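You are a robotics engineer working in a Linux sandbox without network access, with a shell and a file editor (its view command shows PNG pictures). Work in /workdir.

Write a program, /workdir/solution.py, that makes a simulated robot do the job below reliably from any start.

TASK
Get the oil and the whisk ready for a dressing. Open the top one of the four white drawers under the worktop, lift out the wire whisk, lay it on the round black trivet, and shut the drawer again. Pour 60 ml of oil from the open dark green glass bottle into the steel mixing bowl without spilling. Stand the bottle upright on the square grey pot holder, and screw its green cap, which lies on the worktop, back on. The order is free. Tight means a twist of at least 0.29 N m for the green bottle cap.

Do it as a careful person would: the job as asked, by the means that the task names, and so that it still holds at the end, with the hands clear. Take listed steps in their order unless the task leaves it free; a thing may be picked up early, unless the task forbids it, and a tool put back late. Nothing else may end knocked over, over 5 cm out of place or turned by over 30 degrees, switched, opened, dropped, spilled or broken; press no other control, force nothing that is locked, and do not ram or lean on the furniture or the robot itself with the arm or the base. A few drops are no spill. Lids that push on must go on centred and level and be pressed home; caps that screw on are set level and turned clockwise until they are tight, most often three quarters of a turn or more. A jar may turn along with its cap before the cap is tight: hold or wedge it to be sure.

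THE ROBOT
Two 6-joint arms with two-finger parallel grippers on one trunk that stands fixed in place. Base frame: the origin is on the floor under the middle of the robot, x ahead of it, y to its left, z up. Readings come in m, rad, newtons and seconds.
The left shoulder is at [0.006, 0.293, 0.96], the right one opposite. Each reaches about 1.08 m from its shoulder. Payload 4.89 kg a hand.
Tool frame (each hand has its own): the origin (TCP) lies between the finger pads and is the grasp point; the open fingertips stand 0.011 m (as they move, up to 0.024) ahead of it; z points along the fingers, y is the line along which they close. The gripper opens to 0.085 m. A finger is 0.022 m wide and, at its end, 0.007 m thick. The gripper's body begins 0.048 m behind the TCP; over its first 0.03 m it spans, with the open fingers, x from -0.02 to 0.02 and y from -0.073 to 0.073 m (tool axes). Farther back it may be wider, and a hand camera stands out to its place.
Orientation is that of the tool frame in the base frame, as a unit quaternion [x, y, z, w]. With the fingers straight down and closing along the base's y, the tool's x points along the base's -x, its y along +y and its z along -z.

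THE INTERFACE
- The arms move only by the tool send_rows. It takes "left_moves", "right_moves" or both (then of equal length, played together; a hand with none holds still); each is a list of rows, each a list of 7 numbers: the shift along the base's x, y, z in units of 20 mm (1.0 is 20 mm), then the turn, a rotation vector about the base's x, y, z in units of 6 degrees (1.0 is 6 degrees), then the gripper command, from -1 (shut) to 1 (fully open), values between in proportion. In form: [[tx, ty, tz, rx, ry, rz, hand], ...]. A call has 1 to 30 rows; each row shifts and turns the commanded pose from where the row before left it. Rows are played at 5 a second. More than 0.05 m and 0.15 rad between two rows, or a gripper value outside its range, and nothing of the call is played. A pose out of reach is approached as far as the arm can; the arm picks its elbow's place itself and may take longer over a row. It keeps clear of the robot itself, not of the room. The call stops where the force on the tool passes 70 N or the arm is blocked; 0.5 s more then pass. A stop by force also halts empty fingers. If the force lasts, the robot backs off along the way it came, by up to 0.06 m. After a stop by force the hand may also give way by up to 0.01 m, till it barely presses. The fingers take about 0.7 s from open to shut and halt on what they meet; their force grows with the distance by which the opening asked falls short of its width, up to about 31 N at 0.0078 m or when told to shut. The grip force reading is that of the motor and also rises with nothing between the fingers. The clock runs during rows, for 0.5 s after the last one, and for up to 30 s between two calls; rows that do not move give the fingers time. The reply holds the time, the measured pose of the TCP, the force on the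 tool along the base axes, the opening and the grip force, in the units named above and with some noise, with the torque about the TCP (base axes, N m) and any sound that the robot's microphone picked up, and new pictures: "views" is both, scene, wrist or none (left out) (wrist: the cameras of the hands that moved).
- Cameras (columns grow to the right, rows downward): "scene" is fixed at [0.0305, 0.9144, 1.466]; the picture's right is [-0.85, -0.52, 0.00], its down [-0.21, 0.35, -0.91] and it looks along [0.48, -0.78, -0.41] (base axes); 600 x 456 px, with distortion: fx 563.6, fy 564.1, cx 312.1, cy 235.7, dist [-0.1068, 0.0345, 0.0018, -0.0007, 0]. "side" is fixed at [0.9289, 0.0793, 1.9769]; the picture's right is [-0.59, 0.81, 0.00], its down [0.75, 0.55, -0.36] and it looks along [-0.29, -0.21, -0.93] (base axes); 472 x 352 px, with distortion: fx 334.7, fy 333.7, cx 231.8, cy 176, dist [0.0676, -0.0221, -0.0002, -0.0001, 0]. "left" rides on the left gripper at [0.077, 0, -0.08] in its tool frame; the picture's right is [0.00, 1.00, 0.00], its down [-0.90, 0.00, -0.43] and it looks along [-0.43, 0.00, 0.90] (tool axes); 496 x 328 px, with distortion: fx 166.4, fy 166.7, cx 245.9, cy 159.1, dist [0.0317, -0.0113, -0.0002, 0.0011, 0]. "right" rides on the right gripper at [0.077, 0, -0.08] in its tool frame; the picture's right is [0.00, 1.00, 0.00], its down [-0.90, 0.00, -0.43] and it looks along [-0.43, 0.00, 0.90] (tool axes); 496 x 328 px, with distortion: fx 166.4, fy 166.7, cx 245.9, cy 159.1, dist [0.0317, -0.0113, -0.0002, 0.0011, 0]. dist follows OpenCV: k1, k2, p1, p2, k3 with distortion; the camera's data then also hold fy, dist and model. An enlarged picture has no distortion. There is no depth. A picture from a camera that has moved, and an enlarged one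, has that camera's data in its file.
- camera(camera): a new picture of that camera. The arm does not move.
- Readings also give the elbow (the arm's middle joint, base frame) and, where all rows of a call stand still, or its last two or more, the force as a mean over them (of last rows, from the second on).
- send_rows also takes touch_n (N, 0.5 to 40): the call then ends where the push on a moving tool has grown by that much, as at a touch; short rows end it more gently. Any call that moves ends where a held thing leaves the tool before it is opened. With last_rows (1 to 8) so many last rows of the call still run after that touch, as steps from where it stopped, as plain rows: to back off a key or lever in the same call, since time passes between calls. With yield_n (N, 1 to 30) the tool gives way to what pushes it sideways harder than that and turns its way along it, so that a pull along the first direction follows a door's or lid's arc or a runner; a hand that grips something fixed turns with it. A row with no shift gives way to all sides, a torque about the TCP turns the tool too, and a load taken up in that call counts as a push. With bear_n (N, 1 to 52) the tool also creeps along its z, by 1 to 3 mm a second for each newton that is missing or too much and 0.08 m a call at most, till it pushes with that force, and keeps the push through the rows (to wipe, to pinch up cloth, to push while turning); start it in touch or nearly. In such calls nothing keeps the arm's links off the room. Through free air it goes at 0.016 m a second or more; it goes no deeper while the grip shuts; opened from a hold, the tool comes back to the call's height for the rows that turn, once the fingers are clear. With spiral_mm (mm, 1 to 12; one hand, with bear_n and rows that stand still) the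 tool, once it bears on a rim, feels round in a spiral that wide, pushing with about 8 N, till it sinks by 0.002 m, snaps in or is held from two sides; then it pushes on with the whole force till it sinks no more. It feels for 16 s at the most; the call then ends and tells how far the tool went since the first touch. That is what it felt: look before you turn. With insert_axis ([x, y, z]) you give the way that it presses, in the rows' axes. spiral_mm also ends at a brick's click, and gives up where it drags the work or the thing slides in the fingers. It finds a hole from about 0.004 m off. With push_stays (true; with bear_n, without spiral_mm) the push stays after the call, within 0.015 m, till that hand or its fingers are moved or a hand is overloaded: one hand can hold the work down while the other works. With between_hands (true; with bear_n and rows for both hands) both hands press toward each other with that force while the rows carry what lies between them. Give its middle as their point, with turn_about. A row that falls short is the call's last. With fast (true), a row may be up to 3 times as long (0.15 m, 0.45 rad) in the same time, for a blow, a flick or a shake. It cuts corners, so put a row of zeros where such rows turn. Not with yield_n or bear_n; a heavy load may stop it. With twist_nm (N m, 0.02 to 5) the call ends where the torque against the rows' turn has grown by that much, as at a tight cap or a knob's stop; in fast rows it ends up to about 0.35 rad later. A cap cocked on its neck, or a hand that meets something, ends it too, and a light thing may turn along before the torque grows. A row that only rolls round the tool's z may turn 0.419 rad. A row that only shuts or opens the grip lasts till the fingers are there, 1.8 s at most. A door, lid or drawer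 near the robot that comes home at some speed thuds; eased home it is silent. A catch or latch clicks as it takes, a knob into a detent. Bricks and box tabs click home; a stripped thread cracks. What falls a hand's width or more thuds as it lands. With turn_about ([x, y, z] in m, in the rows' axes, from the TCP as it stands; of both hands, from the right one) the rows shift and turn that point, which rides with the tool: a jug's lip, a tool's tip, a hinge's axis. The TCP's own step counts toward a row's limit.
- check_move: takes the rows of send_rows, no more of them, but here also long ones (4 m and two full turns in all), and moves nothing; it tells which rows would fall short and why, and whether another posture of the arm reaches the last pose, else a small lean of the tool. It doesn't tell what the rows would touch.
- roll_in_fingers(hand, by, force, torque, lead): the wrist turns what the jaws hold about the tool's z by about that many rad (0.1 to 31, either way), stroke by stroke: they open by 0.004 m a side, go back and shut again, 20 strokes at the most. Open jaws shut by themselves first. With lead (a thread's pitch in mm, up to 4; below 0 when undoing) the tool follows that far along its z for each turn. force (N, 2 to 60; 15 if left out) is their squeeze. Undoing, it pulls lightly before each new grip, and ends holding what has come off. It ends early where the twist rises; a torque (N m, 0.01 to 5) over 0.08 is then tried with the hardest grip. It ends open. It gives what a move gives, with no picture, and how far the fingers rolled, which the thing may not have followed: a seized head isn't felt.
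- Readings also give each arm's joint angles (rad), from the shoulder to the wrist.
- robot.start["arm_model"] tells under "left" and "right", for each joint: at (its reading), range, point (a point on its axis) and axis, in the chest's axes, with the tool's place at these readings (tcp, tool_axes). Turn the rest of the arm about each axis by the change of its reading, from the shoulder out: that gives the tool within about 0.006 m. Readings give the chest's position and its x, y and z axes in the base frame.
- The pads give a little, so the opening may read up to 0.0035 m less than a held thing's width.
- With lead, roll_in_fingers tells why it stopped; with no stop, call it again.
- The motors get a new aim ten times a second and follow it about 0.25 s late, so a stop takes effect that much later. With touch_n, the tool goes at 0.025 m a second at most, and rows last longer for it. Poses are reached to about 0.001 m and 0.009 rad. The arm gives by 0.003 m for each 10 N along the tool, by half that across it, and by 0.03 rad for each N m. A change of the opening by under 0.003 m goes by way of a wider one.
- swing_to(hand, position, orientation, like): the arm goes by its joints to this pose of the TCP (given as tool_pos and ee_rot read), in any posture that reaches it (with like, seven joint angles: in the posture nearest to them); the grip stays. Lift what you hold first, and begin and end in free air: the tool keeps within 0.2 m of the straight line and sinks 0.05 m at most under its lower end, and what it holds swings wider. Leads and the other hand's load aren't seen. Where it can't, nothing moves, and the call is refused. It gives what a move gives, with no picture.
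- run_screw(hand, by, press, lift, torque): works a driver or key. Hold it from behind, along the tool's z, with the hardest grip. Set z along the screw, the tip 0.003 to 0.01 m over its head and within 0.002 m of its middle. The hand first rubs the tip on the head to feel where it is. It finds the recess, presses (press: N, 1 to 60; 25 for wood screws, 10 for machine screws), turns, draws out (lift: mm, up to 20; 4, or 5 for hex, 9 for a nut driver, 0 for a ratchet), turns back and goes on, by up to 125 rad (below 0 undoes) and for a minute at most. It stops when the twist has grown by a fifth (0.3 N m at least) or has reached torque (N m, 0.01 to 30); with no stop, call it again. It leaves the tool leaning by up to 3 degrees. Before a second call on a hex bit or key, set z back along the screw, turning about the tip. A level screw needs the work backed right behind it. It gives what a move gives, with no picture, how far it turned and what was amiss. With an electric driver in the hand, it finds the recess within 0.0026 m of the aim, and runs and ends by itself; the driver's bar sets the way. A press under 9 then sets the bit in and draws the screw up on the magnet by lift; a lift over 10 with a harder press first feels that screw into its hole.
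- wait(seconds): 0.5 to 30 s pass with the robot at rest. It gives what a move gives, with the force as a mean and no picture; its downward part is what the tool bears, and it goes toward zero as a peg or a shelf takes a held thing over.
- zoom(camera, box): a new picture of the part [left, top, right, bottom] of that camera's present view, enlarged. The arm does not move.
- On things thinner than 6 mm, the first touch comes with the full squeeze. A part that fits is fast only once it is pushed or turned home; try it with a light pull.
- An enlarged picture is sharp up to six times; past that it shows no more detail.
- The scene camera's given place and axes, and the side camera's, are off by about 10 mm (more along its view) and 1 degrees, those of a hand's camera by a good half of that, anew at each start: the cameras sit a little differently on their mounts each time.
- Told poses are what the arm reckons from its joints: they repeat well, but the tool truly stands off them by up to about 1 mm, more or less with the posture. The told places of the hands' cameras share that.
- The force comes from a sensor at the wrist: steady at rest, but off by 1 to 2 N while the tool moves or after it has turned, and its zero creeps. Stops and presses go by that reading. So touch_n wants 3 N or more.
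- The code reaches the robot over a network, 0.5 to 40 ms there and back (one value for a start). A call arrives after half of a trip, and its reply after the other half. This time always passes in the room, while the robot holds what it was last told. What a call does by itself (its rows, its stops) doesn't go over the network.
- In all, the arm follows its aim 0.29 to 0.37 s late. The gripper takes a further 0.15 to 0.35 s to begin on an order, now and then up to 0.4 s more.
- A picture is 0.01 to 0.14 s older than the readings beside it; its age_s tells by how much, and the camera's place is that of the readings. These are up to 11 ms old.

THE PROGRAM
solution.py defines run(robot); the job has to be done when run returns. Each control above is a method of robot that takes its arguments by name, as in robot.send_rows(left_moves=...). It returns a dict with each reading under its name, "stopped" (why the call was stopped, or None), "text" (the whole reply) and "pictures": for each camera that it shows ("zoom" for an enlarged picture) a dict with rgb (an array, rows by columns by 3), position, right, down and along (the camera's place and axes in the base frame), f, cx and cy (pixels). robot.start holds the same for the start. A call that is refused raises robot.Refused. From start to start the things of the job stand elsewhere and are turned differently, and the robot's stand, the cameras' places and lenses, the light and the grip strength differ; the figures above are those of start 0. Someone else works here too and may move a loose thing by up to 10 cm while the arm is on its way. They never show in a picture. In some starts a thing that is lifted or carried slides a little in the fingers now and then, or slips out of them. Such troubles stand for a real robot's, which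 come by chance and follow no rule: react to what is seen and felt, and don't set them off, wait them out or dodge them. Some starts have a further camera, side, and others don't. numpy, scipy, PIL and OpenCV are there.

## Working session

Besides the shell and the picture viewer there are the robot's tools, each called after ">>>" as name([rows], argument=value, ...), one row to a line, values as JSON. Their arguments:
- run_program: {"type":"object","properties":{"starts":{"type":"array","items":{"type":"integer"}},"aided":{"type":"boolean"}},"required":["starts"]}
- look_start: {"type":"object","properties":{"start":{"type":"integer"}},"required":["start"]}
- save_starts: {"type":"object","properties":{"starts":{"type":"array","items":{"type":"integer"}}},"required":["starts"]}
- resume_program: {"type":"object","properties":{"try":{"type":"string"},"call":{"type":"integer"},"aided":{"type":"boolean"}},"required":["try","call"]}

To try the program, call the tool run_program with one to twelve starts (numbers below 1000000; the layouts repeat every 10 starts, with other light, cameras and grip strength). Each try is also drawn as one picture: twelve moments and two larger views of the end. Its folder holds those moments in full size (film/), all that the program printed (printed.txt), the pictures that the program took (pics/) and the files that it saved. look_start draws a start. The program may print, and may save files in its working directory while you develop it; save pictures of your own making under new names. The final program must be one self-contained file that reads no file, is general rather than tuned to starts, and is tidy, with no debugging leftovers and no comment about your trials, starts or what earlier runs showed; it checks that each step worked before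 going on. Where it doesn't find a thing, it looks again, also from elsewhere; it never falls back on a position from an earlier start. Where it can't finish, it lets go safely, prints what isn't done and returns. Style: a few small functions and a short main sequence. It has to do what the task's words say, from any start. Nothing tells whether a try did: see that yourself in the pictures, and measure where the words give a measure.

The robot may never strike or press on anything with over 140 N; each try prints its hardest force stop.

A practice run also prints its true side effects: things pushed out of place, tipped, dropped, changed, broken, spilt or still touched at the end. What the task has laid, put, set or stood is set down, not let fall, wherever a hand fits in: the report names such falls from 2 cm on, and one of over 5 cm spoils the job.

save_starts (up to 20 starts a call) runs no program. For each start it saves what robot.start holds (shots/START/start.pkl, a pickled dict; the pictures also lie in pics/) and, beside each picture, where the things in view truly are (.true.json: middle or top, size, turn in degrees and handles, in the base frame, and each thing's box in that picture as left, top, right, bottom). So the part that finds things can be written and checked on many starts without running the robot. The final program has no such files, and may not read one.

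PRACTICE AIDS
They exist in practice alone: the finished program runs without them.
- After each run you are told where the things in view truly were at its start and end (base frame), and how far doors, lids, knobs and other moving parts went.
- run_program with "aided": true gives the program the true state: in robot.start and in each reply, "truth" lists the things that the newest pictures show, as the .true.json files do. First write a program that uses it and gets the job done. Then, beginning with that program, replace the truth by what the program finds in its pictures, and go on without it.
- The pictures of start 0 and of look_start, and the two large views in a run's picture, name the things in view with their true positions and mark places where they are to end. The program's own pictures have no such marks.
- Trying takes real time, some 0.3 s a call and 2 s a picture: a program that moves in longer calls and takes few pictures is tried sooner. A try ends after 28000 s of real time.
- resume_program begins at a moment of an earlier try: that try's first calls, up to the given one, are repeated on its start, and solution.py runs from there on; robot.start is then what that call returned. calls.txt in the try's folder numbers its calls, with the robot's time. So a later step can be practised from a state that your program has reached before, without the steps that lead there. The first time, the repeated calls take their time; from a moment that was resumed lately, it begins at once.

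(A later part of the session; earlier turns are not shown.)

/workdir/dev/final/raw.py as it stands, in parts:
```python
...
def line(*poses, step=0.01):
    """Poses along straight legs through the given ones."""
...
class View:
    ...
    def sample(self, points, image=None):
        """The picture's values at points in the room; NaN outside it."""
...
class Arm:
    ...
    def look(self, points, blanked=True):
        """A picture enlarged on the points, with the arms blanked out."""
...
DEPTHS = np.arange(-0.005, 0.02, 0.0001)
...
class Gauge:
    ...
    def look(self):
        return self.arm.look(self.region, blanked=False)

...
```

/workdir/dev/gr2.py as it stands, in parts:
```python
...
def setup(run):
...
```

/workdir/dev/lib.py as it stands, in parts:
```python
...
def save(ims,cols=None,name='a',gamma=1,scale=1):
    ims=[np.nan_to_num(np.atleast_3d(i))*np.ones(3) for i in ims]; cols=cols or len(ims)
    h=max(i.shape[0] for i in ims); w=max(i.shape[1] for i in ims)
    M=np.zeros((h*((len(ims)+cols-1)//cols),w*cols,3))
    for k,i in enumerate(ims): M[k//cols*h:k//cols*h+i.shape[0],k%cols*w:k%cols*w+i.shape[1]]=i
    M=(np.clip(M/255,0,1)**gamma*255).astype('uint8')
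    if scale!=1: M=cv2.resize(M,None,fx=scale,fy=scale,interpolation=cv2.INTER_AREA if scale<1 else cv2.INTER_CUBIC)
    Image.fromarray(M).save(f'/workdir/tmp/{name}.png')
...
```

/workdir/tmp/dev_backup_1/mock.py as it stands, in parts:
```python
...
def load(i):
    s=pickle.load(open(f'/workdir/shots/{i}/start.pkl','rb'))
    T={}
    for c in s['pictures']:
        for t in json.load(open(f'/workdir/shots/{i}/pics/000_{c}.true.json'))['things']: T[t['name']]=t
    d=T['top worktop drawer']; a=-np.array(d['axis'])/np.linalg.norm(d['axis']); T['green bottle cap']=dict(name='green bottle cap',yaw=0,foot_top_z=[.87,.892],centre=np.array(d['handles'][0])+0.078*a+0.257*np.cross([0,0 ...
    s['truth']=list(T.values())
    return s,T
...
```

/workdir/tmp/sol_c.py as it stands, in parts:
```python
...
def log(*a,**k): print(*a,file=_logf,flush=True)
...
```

View /tmp/g2.png

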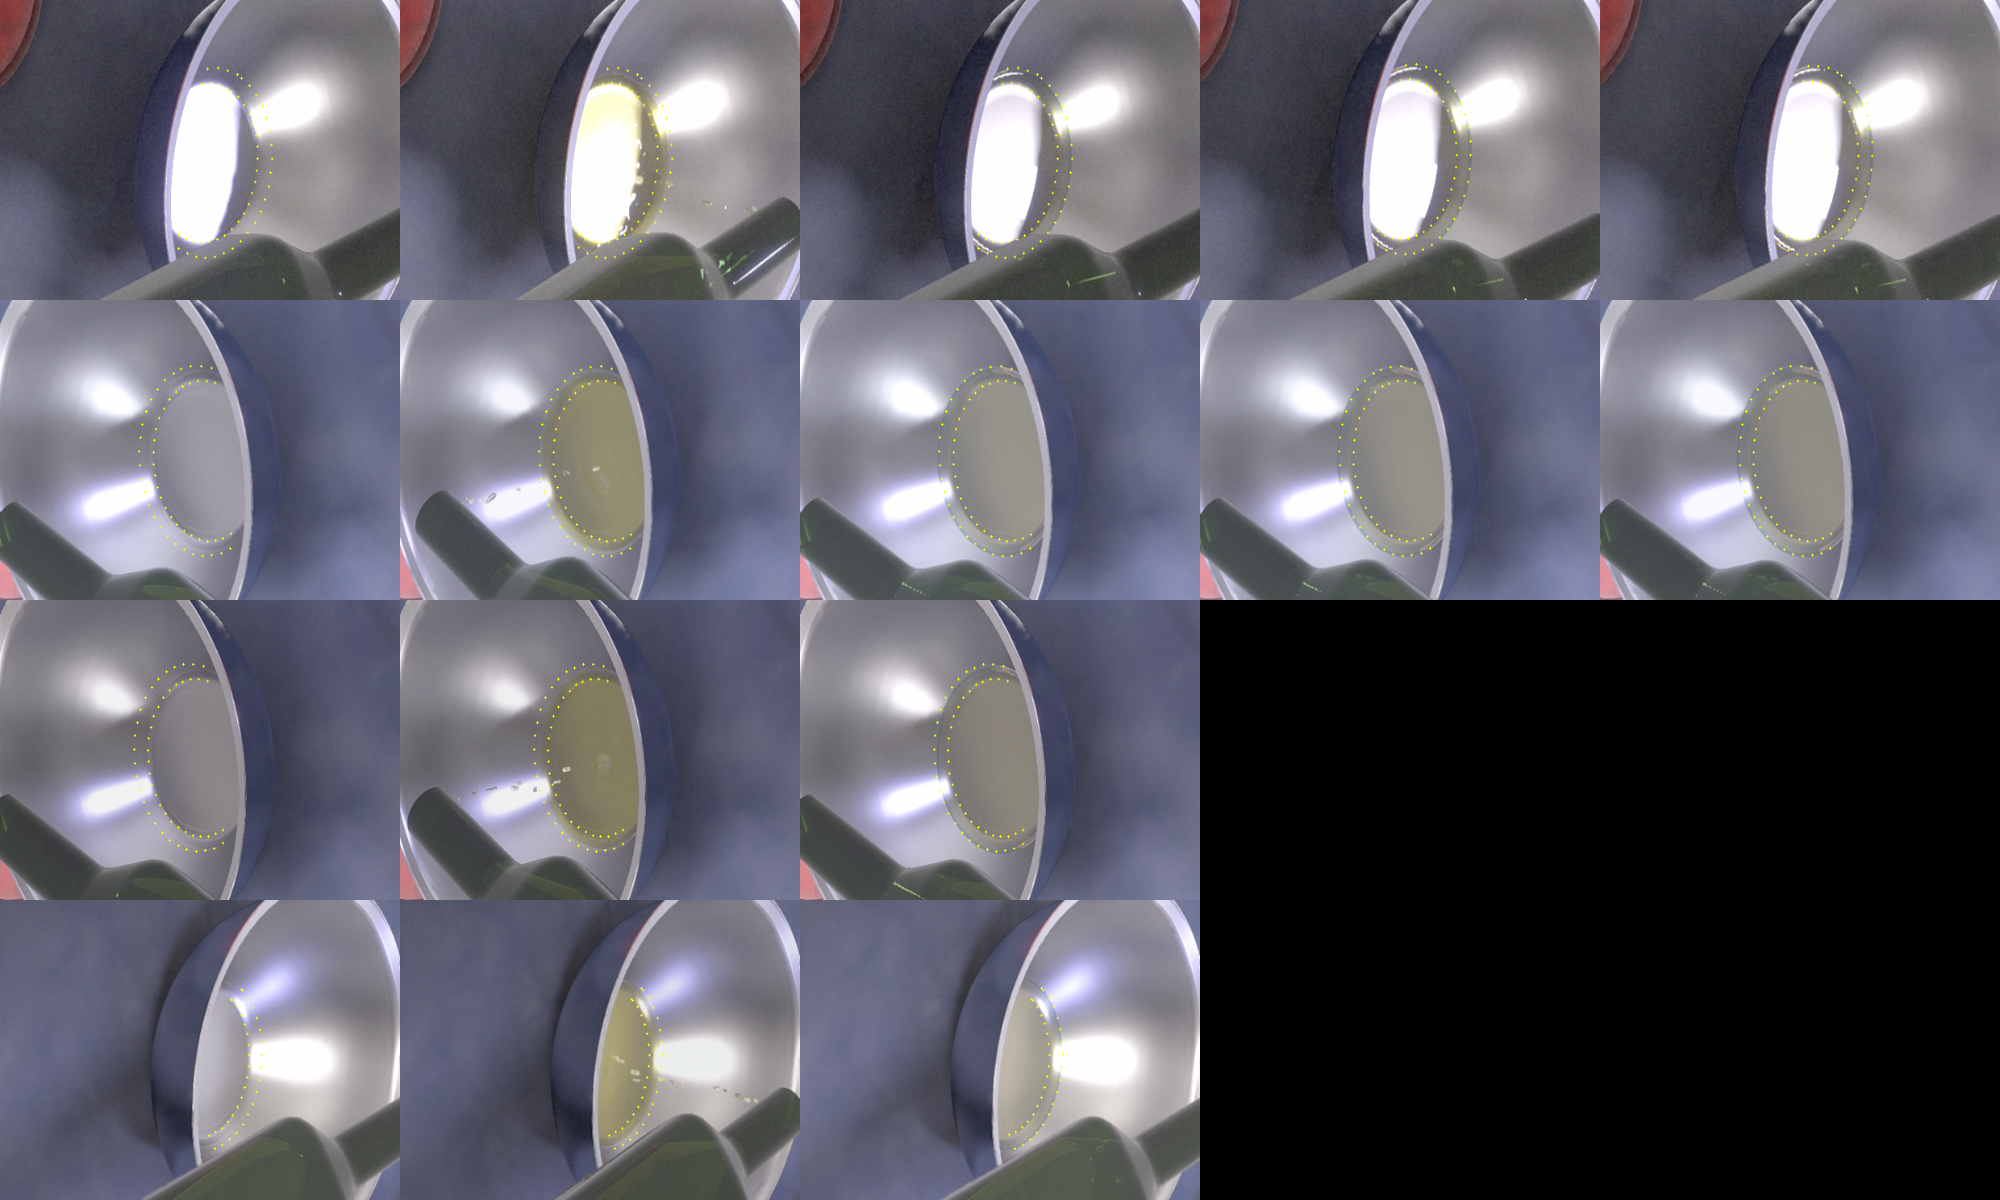

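```bash
cd /workdir/dev; cat > gr3.py <<'E'
from gr2 import *
import pickle
D={}
for d in sorted(glob.glob('/workdir/runs/03[29]_*')+glob.glob('/workdir/runs/02[567]_*')):
    run=d.split('/')[-1]
    try: r,g,cur,zero,waits=setup(run)
    except Exception as e: print(run,e); continue
    ch={}
    for k in [k for k in r.m if zero<k<waits[0]+4]:
        cur[0]=k; ch[k-waits[0]]=np.nan_to_num(np.log(g.look().sample(g.wall)+8)-g.empty).astype(np.float32)
    D[run]=(g.empty,ch)
pickle.dump(D,open('/tmp/gauge.pkl','wb')); print(len(D))
E
python3 gr3.py; cat > gr4.py <<'E'
import pickle,numpy as np,cv2
from numpy.linalg import norm
from PIL import Image
D=pickle.load(open('/tmp/gauge.pkl','rb')); DEPTHS = np.arange(-0.005, 0.02, 0.0001)
tiles=[]
for run,(empty,ch) in D.items():
    im=np.full((130,250,3),255,np.uint8)
    for z in (0,6.25): x=int((z+5)*10); cv2.line(im,(x,0),(x,130),(200,200,200))
    cv2.line(im,(0,129-int(.16*250)),(250,129-int(.16*250)),(200,200,200))
    for k,cols in ((1,((0,0,0),(255,0,0))),(-2,((0,160,0),None))):
        c=ch[k]; c=c-c[-30:].mean(0)
        for p,col in zip((norm(np.median(c,1),axis=1),np.median(norm(c,axis=2),1)),cols):
            if col is not None: cv2.polylines(im,[np.int32(np.c_[np.arange(250),129-p*250])],False,col)
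    cv2.putText(im,run[-3:],(200,15),0,.45,(0,0,255)); tiles.append(im)
tiles+=[tiles[0]*0]*(-len(tiles)%7)
Image.fromarray(np.vstack([np.hstack(tiles[i:i+7]) for i in range(0,len(tiles),7)])).save('/tmp/g4.png')
E
python3 gr4.py
```

```text
52
```

View /tmp/g4.png

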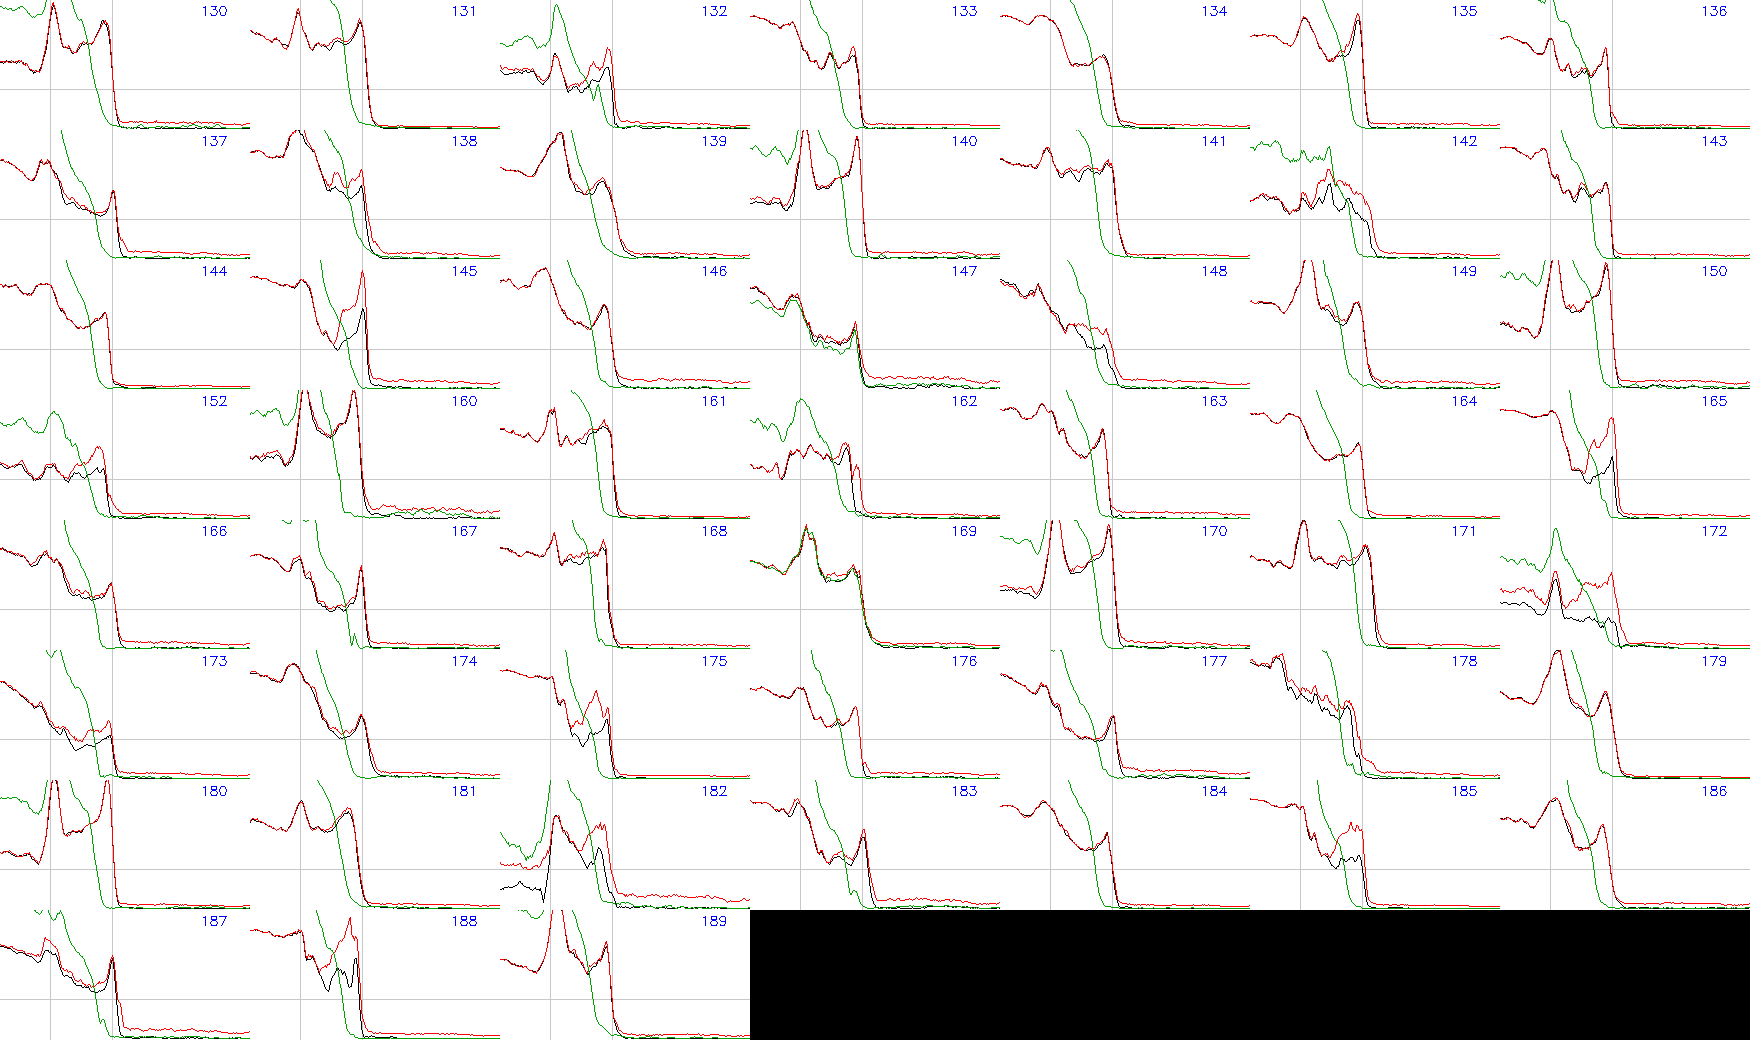

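```bash
cd /workdir/dev; cat > gr5.py <<'E'
import pickle,numpy as np
from numpy.linalg import norm
np.set_printoptions(linewidth=200,suppress=True)
D=pickle.load(open('/tmp/gauge.pkl','rb')); DEPTHS = np.arange(-0.005, 0.02, 0.0001)
S=[]
for run,(empty,ch) in D.items():
    ymax=0; o=[]
    for k in sorted(ch):
        c=ch[k]; c=c-c[-30:].mean(0); pr=np.median(c,1); y=np.mean(pr[:30,1]-pr[:30,2]); y2=np.median(c[:30,:,1]-c[:30,:,2]); y3=np.median(c[20:60,:,1]-c[20:60,:,2]); ymax=max(ymax,y)
        f=lambda p:9600*(DEPTHS[p>0.16].max(initial=0)+0.0016*(y>0.7*ymax))*(ymax>0.07)
        o.append((f(norm(pr,axis=1)),f(np.median(norm(c,axis=2),1)),y,y2,y3,np.median(norm(c,axis=2),1).max()))
    o=np.array(o); k0=np.argmax(o[:,0]>0); d=(o[k0:-3,1]-o[k0:-3,0])
    S.append((o[-4,0],o[-4,1],np.median(o[-3:,0]),np.median(o[-3:,1])))
    print(run[-3:],'run old/new %2.0f %2.0f'%tuple(o[-4,:2]),'diff %.1f max %.0f'%(d.mean(),d.max()),'set %2.0f %2.0f'%S[-1][2:],'ymax',o[:,2:5].max(0).round(2),'yset',o[-1,2:5].round(2),'dry',o[:max(k0-2,1),2:].max(0).round(2))
S=np.array(S); print(S.mean(0),S.std(0))
E
python3 gr5.py
```

```text
130 run old/new 59 62 diff 2.7 max 8 set 60 60 ymax [0.41 0.42 0.4 ] yset [0.17 0.17 0.16] dry [0.01 0.01 0.01 0.1 ]
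131 run old/new 61 63 diff 1.3 max 3 set 64 64 ymax [0.51 0.51 0.48] yset [0.21 0.21 0.19] dry [0.   0.   0.   0.05]
132 run old/new 62 62 diff 7.2 max 12 set 59 60 ymax [0.32 0.35 0.34] yset [0.14 0.14 0.13] dry [0.01 0.   0.   0.06]
133 run old/new 53 54 diff 0.6 max 2 set 56 57 ymax [0.58 0.56 0.5 ] yset [0.23 0.23 0.21] dry [0.   0.   0.   0.03]
134 run old/new 60 61 diff 0.5 max 2 set 59 60 ymax [0.57 0.56 0.52] yset [0.23 0.23 0.22] dry [0.   0.   0.   0.05]
135 run old/new 61 62 diff 0.8 max 2 set 61 61 ymax [0.46 0.45 0.45] yset [0.19 0.19 0.19] dry [0.   0.   0.   0.04]
136 run old/new 54 58 diff 5.9 max 10 set 56 56 ymax [0.47 0.48 0.45] yset [0.2  0.2  0.19] dry [-0.   -0.    0.    0.05]
137 run old/new 59 63 diff 4.2 max 9 set 63 63 ymax [0.46 0.47 0.42] yset [0.2  0.21 0.19] dry [ 0.   -0.    0.    0.08]
138 run old/new 65 76 diff 7.9 max 12 set 62 65 ymax [0.57 0.56 0.49] yset [0.24 0.23 0.21] dry [0.01 0.   0.   0.12]
139 run old/new 58 64 diff 3.4 max 10 set 62 61 ymax [0.43 0.44 0.41] yset [0.2  0.2  0.19] dry [0.   0.   0.   0.04]
140 run old/new 59 60 diff 2.3 max 4 set 60 60 ymax [0.41 0.4  0.4 ] yset [0.16 0.15 0.15] dry [0.02 0.01 0.01 0.12]
141 run old/new 61 63 diff 1.7 max 6 set 63 64 ymax [0.52 0.52 0.47] yset [0.21 0.21 0.19] dry [0.   0.   0.   0.05]
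142 run old/new 62 70 diff 7.0 max 16 set 60 68 ymax [0.39 0.39 0.37] yset [0.16 0.17 0.16] dry [ 0.   -0.   -0.    0.05]
143 run old/new 56 56 diff 1.1 max 4 set 58 58 ymax [0.57 0.56 0.51] yset [0.24 0.23 0.21] dry [0.   0.   0.   0.04]
144 run old/new 56 57 diff 0.8 max 3 set 56 56 ymax [0.57 0.55 0.51] yset [0.22 0.22 0.21] dry [0.   0.   0.   0.03]
145 run old/new 60 64 diff 4.9 max 8 set 63 64 ymax [0.56 0.56 0.53] yset [0.22 0.22 0.21] dry [-0.    0.    0.    0.05]
146 run old/new 58 59 diff 1.5 max 4 set 60 60 ymax [0.57 0.56 0.52] yset [0.23 0.23 0.22] dry [0.   0.   0.   0.05]
147 run old/new 55 56 diff 3.4 max 6 set 56 57 ymax [0.46 0.48 0.43] yset [0.2  0.21 0.18] dry [0.   0.   0.   0.07]
148 run old/new 58 61 diff 4.5 max 9 set 53 60 ymax [0.5  0.53 0.44] yset [0.21 0.23 0.18] dry [0.   0.01 0.   0.09]
149 run old/new 57 63 diff 3.4 max 8 set 62 62 ymax [0.45 0.45 0.42] yset [0.2  0.2  0.19] dry [0.   0.   0.   0.07]
150 run old/new 60 62 diff 3.4 max 6 set 60 60 ymax [0.43 0.43 0.43] yset [0.17 0.17 0.16] dry [0.02 0.01 0.01 0.09]
152 run old/new 51 61 diff 10.9 max 14 set 53 54 ymax [0.36 0.39 0.35] yset [0.13 0.14 0.13] dry [0.   0.   0.   0.06]
160 run old/new 53 56 diff 3.6 max 10 set 59 60 ymax [0.38 0.37 0.35] yset [0.15 0.15 0.15] dry [-0.   -0.   -0.    0.09]
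161 run old/new 61 62 diff 1.1 max 3 set 60 60 ymax [0.49 0.48 0.46] yset [0.2  0.2  0.19] dry [0.   0.   0.   0.05]
162 run old/new 50 59 diff 9.9 max 13 set 49 57 ymax [0.35 0.36 0.34] yset [0.14 0.14 0.14] dry [0.   0.   0.   0.05]
163 run old/new 57 59 diff 1.0 max 3 set 55 56 ymax [0.56 0.55 0.53] yset [0.23 0.22 0.22] dry [0.   0.   0.   0.04]
164 run old/new 59 59 diff 1.0 max 4 set 60 60 ymax [0.54 0.54 0.5 ] yset [0.22 0.23 0.22] dry [0.   0.   0.   0.04]
165 run old/new 61 64 diff 4.3 max 9 set 60 63 ymax [0.55 0.55 0.52] yset [0.22 0.22 0.21] dry [0.   0.   0.   0.03]
166 run old/new 58 62 diff 4.7 max 9 set 61 62 ymax [0.47 0.48 0.46] yset [0.21 0.21 0.2 ] dry [ 0.   -0.   -0.    0.07]
167 run old/new 59 61 diff 3.2 max 8 set 61 62 ymax [0.45 0.46 0.42] yset [0.2  0.2  0.18] dry [0.   0.   0.   0.07]
168 run old/new 57 60 diff 2.5 max 7 set 56 57 ymax [0.53 0.52 0.48] yset [0.21 0.2  0.19] dry [0.   0.   0.   0.04]
169 run old/new 60 60 diff 3.1 max 9 set 60 60 ymax [0.44 0.44 0.41] yset [0.18 0.19 0.18] dry [0.   0.   0.   0.04]
170 run old/new 61 62 diff 1.8 max 4 set 62 63 ymax [0.42 0.43 0.39] yset [0.16 0.15 0.15] dry [0.01 0.   0.   0.08]
171 run old/new 69 71 diff 1.9 max 4 set 70 71 ymax [0.51 0.51 0.49] yset [0.21 0.21 0.2 ] dry [0.   0.   0.   0.04]
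172 run old/new 57 68 diff 8.3 max 12 set 12 65 ymax [0.33 0.34 0.33] yset [0.14 0.15 0.14] dry [0.   0.   0.   0.05]
173 run old/new 57 64 diff 7.8 max 16 set 58 59 ymax [0.47 0.49 0.4 ] yset [0.2  0.21 0.17] dry [0.   0.   0.   0.11]
174 run old/new 58 61 diff 2.8 max 6 set 63 64 ymax [0.52 0.53 0.47] yset [0.21 0.22 0.21] dry [-0.    0.   -0.    0.06]
175 run old/new 57 59 diff 2.3 max 5 set 56 58 ymax [0.55 0.55 0.5 ] yset [0.22 0.21 0.2 ] dry [0.   0.   0.   0.04]
176 run old/new 55 59 diff 4.1 max 7 set 57 57 ymax [0.47 0.48 0.45] yset [0.2 0.2 0.2] dry [ 0.01 -0.   -0.    0.06]
177 run old/new 59 60 diff 2.2 max 5 set 63 63 ymax [0.47 0.48 0.43] yset [0.21 0.21 0.19] dry [0.   0.   0.   0.06]
178 run old/new 55 61 diff 4.1 max 7 set 51 57 ymax [0.6  0.56 0.45] yset [0.25 0.24 0.2 ] dry [0.  0.  0.  0.1]
179 run old/new 57 64 diff 4.1 max 10 set 61 61 ymax [0.43 0.44 0.41] yset [0.19 0.2  0.19] dry [0.   0.   0.   0.04]
180 run old/new 60 62 diff 3.5 max 12 set 60 60 ymax [0.39 0.41 0.39] yset [0.15 0.15 0.15] dry [0.01 0.01 0.01 0.09]
181 run old/new 57 58 diff 0.7 max 2 set 57 57 ymax [0.48 0.48 0.44] yset [0.19 0.18 0.17] dry [0.   0.   0.   0.05]
182 run old/new 59 60 diff 2.9 max 6 set 51 57 ymax [0.2  0.26 0.29] yset [0.02 0.02 0.08] dry [0.01 0.   0.   0.13]
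183 run old/new 59 60 diff 6.4 max 11 set 64 65 ymax [0.51 0.52 0.47] yset [0.22 0.22 0.2 ] dry [0.   0.   0.   0.08]
184 run old/new 58 59 diff 0.6 max 2 set 60 60 ymax [0.54 0.55 0.52] yset [0.23 0.23 0.22] dry [0.   0.   0.   0.03]
185 run old/new 58 60 diff 3.3 max 5 set 60 61 ymax [0.55 0.55 0.51] yset [0.22 0.22 0.2 ] dry [0.   0.   0.   0.03]
186 run old/new 57 60 diff 2.4 max 6 set 57 57 ymax [0.46 0.47 0.44] yset [0.2  0.2  0.19] dry [0.   0.   0.   0.04]
187 run old/new 59 61 diff 5.7 max 8 set 62 64 ymax [0.45 0.46 0.41] yset [0.19 0.2  0.18] dry [ 0.   -0.    0.    0.06]
188 run old/new 56 60 diff 4.9 max 8 set 56 58 ymax [0.55 0.55 0.5 ] yset [0.22 0.22 0.2 ] dry [0.   0.   0.   0.04]
189 run old/new 56 57 diff 1.7 max 5 set 59 59 ymax [0.4  0.4  0.38] yset [0.18 0.18 0.17] dry [0.   0.   0.   0.06]
[57.96923077 61.32923077 58.19076923 60.46153846] [3.30497634 3.9070478  7.6201216  3.52470369]
```

```bash
cd /workdir/dev; grep -n "def merit" -A42 final/raw.py; grep -n "def viewpoints" -A40 final/raw.py
```

```text
984:def merit(ease, enough, cost=0.0):
985-    """A plan's score: none without room to spare, and less for a cost."""
986-    return (min(ease, enough) - 0.003) * np.exp(-cost)
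987-
988-
989-# ---- Step: the first look round --------------------------------------------------------------------------------------
990-
991-
992-def calibrate(arm):
993-    """Find the camera's mount with the fingers against the wall."""
994-    for azimuth, pitch in ((0.3, 0.87), (-0.2, 0.75), (0.7, 0.65)):
995-        arm.go(mirrored(arm.hand, tool_pose([0.42, -0.3, 1.38], azimuth, pitch)))
996-        arm.cell.call("wait", seconds=0.5)
997-        whole = arm.picture()
998-        height, width = whole.rgb.shape[:2]
999-        halves = [arm.picture([left, height / 2, left + width / 2, height]) for left in (0, width / 2)]
1000-        mount, share = find_mount(whole, halves)
1001-        if share > 0.85:
1002-            arm.mount = mount
1003-            return
1004-    raise Trouble(f"the {arm.hand} camera doesn't show its fingers clearly")
1005-
1006-
1007-def find_counter(cell):
1008-    """The frame of the cupboards' front, from where the hands are or else from other places."""
1009-    for azimuth in (None, 0.8, -0.3):
1010-        for arm in cell.arms if azimuth else ():
1011-            arm.go(mirrored(arm.hand, tool_pose([0.36, -0.42, 1.38], azimuth, 0.95)))
1012-        rough, length, arm = max(((*find_front(arm.picture()), arm) for arm in cell.arms), key=lambda f: f[1])
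1013-        view = arm.look(np.vstack(front_shape(rough)))
1014-        if length > 0.4:
1015-            values, _ = search([view], [-view.light], front_shape, rough, [0.01, 0.012, 0.03])
1016-            values, share = fit([view], front_shape, values, [0.01, 0.01, 0.03])
1017-            if share > 0.75:
1018-                return standing(*values, z=0)
1019-    raise Trouble("the drawers aren't to be seen")
1020-
1021-
1022-def survey(cell):
1023-    """Find the cameras' mounts, the cupboards and the things on the worktop."""
1024-    for arm in cell.arms:
1025-        calibrate(arm)
1026-    cell.furnish(find_counter(cell))
763:    def viewpoints(self, points, distances, elevations, azimuths=range(-180, 180, 10), other=None, screens=None):
764-        """The best poses from which the points show past the other arm; early distances and elevations count more."""
765-        target, goals, costs, screens = np.mean(points, 0), [], [], screens or self.other.swept()
766-        choices = product(enumerate(distances), enumerate(np.radians(elevations)), np.radians(azimuths))
767-        for (i, distance), (j, elevation), azimuth in choices:
768-            T = tool_pose([0, 0, 0], azimuth, elevation + 0.14)
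769-            sight = tool_pose([0, 0, 0], azimuth, elevation)[:3, 2]
770-            hidden = behind(target - distance * sight, points, *screens).mean()
771-            for roll in np.radians([0, -40, 40, -80, 80]):
772-                goals.append(turned(moved(T, target - distance * sight - T[:3, :3] @ CAMERA), target, sight, roll))
773-                costs.append(0.6 * (i + j) + 10 * hidden if hidden < 0.35 else np.nan)
774-        q = ik(self.hand, goals)
775-        costs = costs + norm((q - self.joints) * [1, 1, 0.7, 0.5, 0.5, 0.4], axis=1)
776-        order = np.argsort(costs)[:np.isfinite(costs).sum()]
777-        return list(islice((goals[k] for k in order if self.clearances(q[k], other=other) > 0.03), 6))
778-
779-    def picture(self, box=None):
780-        if box is None:
781-            picture = self.cell.call("camera", camera=self.hand)["pictures"][self.hand]
782-        else:
783-            picture = self.cell.call("zoom", camera=self.hand, box=[int(b) for b in box])["pictures"]["zoom"]
784-        return View(picture, inv(self.told_mount) @ self.mount)
785-
786-    def lens(self):
787-        """The camera's model as it stands now, without a new picture."""
788-        view = View(self.cell.robot.start["pictures"][self.hand])
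789-        view.frame = self.pose @ self.mount
790-        return view
791-
792-    def screens(self):
793-        """Centres and radii of balls round what stands in the camera's way."""
794-        own, (centres, radii) = np.vstack([hand_balls(self.read("width"))[1:], self.load]), self.other.swept()
795-        return np.vstack([placed(self.pose, own[:, :3]), centres]), np.concatenate([own[:, 3], radii])
796-
797-    def sees(self, points):
798-        lens = self.lens()
799-        return np.mean(lens.shows(points) & ~behind(lens.eye, points, *self.screens())) > 0.4
800-
801-    def look(self, points, blanked=True):
802-        """A picture enlarged on the points, with the arms blanked out."""
803-        lens = self.lens()
```

```bash
cd /workdir/dev; cat > gr6.py <<'E'
import pickle,numpy as np
from numpy.linalg import norm
np.set_printoptions(linewidth=200,suppress=True)
D=pickle.load(open('/tmp/gauge.pkl','rb')); DEPTHS = np.arange(-0.005, 0.02, 0.0001)
S=[]
for run,(empty,ch) in D.items():
    lit=np.exp(np.nan_to_num(empty[:30,:,2]).mean(0))-8
    keep=lit<235
    res=[]
    for K in (np.ones_like(keep),keep):
        ymax=0; o=[]
        for k in sorted(ch):
            c=ch[k]; c=c-c[-30:].mean(0); pr=np.median(c,1); pk=np.median(c[:,K],1); y=np.mean(pk[:30,1]-pk[:30,2]); ymax=max(ymax,y)
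            ml=0 if ymax<0.07 else 9600*(DEPTHS[norm(pr,axis=1)>0.16].max(initial=0)+0.0016) if y>0.7*ymax else 9600*DEPTHS[np.median(norm(c,axis=2),1)>0.16].max(initial=0)
            o.append((ml,y))
        o=np.array(o); res.append(o)
    a,b=res
    S.append((b[-4,0],np.median(b[-3:,0])))
    if keep.mean()<0.97 or np.abs(a-b)[:,0].max()>0: print(run[-3:],len(keep),keep.sum(),'first',np.argmax(a[:,0]>0),np.argmax(b[:,0]>0),'ymax',a[:,1].max().round(2),b[:,1].max().round(2),'set',b[-1].round(2),b[-8:,0].round())
S=np.array(S); print(S.mean(0),S.std(0),np.sort((S[:,1]-S[:,0]).round()))
E
python3 gr6.py
```

```text
182 153 81 first 29 28 ymax 0.2 0.38 set [56.64  0.1 ] [44. 49. 51. 54. 59. 58. 57. 57.]
[57.98769231 60.46153846] [3.28941929 3.52470369] [-2. -2. -1. -1.  0.  0.  0.  0.  0.  0.  0.  0.  0.  1.  1.  1.  2.  2.  2.  2.  2.  2.  2.  2.  2.  2.  2.  2.  2.  2.  2.  3.  3.  3.  3.  4.  4.  4.  4.  4.  5.  5.  5.  5.  6.  6.  6.  7.  7.
  7.  7.  9.]
```

```bash
cd /workdir/dev; grep -n "def behind" -A10 final/raw.py; grep -n "def swept" -A10 final/raw.py; grep -n "^class Cell" -A110 final/raw.py
```

```text
302:def behind(eye, points, centres, radii):
303-    """Which of the points the balls hide from the eye."""
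304-    along = np.clip(unit(points - eye) @ (centres - eye).T, 0, norm(points - eye, axis=1)[:, None])
305-    return np.any(np.sum((centres - eye) ** 2, 1) - along ** 2 < radii ** 2, 1)
306-
307-
308-# ---- Fitting shapes to pictures --------------------------------------------------------------------------------------
309-
310-
311-def outline(view, parts):
312-    """Points along the silhouette of convex parts, as weights of their corners, with its normals in the picture.
661:    def swept(self, poses=None, **shape):
662-        """The same balls in one list, for the arm as it stands or for all of these poses."""
663-        centres, radii = self.balls(self.joints if poses is None else ik(self.hand, poses), **shape)
664-        return centres.reshape(-1, 3), np.tile(radii, len(centres))
665-
666-    def clearances(self, q, ignore=(), extra=(), other=None, **shape):
667-        """For each posture the gap to the room and to the other arm, as it stands or as the given balls."""
668-        centres, radii = self.balls(q, **shape)
669-        theirs, sizes = other or self.other.swept()
670-        obstacles = dict(self.cell.obstacles, extra=extra)
671-        gaps = [distance_to(part, centres) for name in obstacles if name not in ignore for part in obstacles[name]]
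851:class Cell:
852-    """The two arms and what is known of the room."""
853-
854-    def __init__(self, robot):
855-        self.robot, self.state = robot, dict(robot.start)
856-        self.arms = [Arm(self, "left"), Arm(self, "right")]
857-        self.front, self.places, self.first_places, self.drawn, self.poured = None, {}, {}, 0.0, 0.0
858-        trunk = block(np.eye(4), [-0.15, -0.57, 0.72], [0.172, 0.57, 0.812])
859-        self.obstacles = {"robot": [trunk, column([-0.1, 0, 0], 0.04, 2), column([-0.1, 0, 1.45], 0.13, 1)],
860-                          "unseen": [block(np.eye(4), [0.35, -2, 0], [2, 2, 1.18])]}
861-
862-    def call(self, control, **arguments):
863-        reply = getattr(self.robot, control)(**arguments)
864-        self.state.update(reply)
865-        return reply
866-
867-    @property
868-    def free(self):
869-        return [arm for arm in self.arms if not arm.held]
870-
871-    def holder(self, name):
872-        return next((arm for arm in self.arms if arm.held == name), None)
873-
874-    def furnish(self, F):
875-        """The furniture, and room for whatever stands on the back of the worktop."""
876-        self.front = F
877-        box = partial(block, F)
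878-        self.obstacles.update(
879-            worktop=[box([0.012, -0.27, 0.83], [0.8, 1.2, WORKTOP - 0.012]),
880-                     box([0.012, -0.27, 0.83], [0.03, 1.2, WORKTOP])],
881-            cupboards=[box([0.03, -0.27, 0], [0.8, 1.2, 0.69]), box([0.03, 0.25, 0], [0.8, 1.2, 0.86])],
882-            cooker=[box([0.1, -0.9, 0], [0.8, -0.28, 0.9]), box([0.25, -0.9, 0], [0.8, -0.3, 1])],
883-            walls=[box([0.8, -2, 0], [1, 2, 3]), box([-2, 1.17, 0], [1, 1.4, 3])],
884-            clutter=[box([0.3, -0.27, WORKTOP], [0.8, 1.2, 0.9]), box([0.3, -0.2, WORKTOP], [0.8, 0.04, 0.945]),
885-                     box([0.56, -0.27, WORKTOP], [0.8, 0.08, 1.06])])
886-
887-    def draw(self, out):
888-        """Note how far out the drawer is."""
889-        self.drawn = out
890-        box = partial(block, self.front)
891-        sides = [box([0.03 - out, u - 0.01, 0.69], [0.1, u + 0.01, 0.815]) for u in (-0.22, 0.22)]
892-        self.obstacles["drawer"] = [box([0.03 - out, -0.25, 0.69], [0.06 - out, 0.25, 0.83]), *sides]
893-        self.obstacles["handle"] = [box([-0.007 - out, -0.1, 0.75], [0.03 - out, 0.1, 0.77])]
894-
895-    def put(self, thing, place):
896-        self.places[thing], self.obstacles[thing.name] = place, thing.columns(place)
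897-        self.first_places.setdefault(thing, place)
898-
899-    def around(self, place, reach, step):
900-        return grid(place[:3, 3], (self.front[:3, 0], -reach, reach), (self.front[:3, 1], -reach, reach), step)
901-
902-    def views(self, thing, near):
903-        """Pictures of the surroundings of a thing's place, by the free hands that see it from where they are."""
904-        region = self.around(near, 0.11, 0.11)[..., None, :] + thing.corners
905-        return [arm.look(region) for arm in self.free if arm.sees(placed(near, thing.corners))]
906-
907-    def spot(self, thing, near):
908-        """How well a thing shows near a place, and its pose."""
909-        views = self.views(thing, near)
910-        if not views:
911-            return 0.0, near
912-        quality, place = thing.find(views, self.front, self.around(near, 0.11, 0.005))
913-        raised = thing in (BOTTLE, CAP, LYING_CAP) and HOLDER in self.places and on_pad(place, self.places[HOLDER])
914-        level = standing(*place[:2, 3], z=WORKTOP + raised * HOLDER_HEIGHT)
915-        if np.isclose(place[2, 3], level[2, 3]):
916-            return quality, place
917-        return thing.find(views, self.front, self.around(level, 0.04, 0.005))
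918-
919-    def glance(self, thing):
920-        """A thing's pose, near where it was or else anywhere it may have got to; or None."""
921-        last = self.places.get(thing)
922-        found = [(0.2, None) if last is None else max((0.12, None), self.spot(thing, last), key=score_of)]
923-        if (last is None or found[0][0] < 0.25) and self.free:
924-            guesses = thing.guesses([arm.look(worktop_grid(self.front)) for arm in self.free], self.front)
925-            if thing.name in self.obstacles:
926-                guesses = [guess for guess in guesses if norm((guess - last)[:2, 3]) < 0.25]
927-            others = [self.spot(thing, guess) for guess in guesses]
928-            found += [other for other in others if other[0] > 0.2]
929-        return max(found, key=score_of)[1]
930-
931-    def seek(self, thing, scouts, trust=0.0):
932-        """Look for a thing from where the hands are, else send the scouts to other places; tell whether it showed.
933-
934-        If it hasn't moved, only the trusted share of a change in its turn is taken over.
935-        """
936-        last, place = self.places.get(thing), self.glance(thing)
937-        anywhere = [self.front @ standing(0.2, u) for u in (0.2, 0.55, -0.05)]
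938-        targets = [last] if thing.name in self.obstacles else anywhere
939-        for elevations, target, arm in product(((50, 40), (65, 75)), targets, scouts):
940-            if place is None and (goals := arm.viewpoints(placed(target, thing.corners), (0.5, 0.6, 0.7), elevations)):
941-                with suppress(NoWay):
942-                    arm.go(*goals)
943-                place = self.glance(thing)
944-                arm.park()
945-        if place is not None:
946-            if thing.name in self.obstacles and norm((place - last)[:2, 3]) < 0.015:
947-                change = (yaw_of(inv(last) @ place) + thing.symmetry / 2) % thing.symmetry - thing.symmetry / 2
948-                place = pose(place[:3, 3], turn(UP, yaw_of(last) + trust * change))
949-            self.put(thing, place)
950-        return place is not None
951-
952-    def locate(self, thing):
953-        if not self.seek(thing, self.free):
954-            raise Trouble(f"the {thing.name} isn't to be seen")
955-        return self.places[thing]
956-
957-    def confirm(self, thing, scouts=(), within=0.015):
958-        """Look again just before acting, as a plan holds only if the thing has stayed; tell whether it showed."""
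959-        last, seen = self.places[thing], self.seek(thing, scouts, 0.5)
960-        if norm((self.places[thing] - last)[:2, 3]) > within:
961-            raise Trouble(f"the {thing.name} isn't where it was")
```

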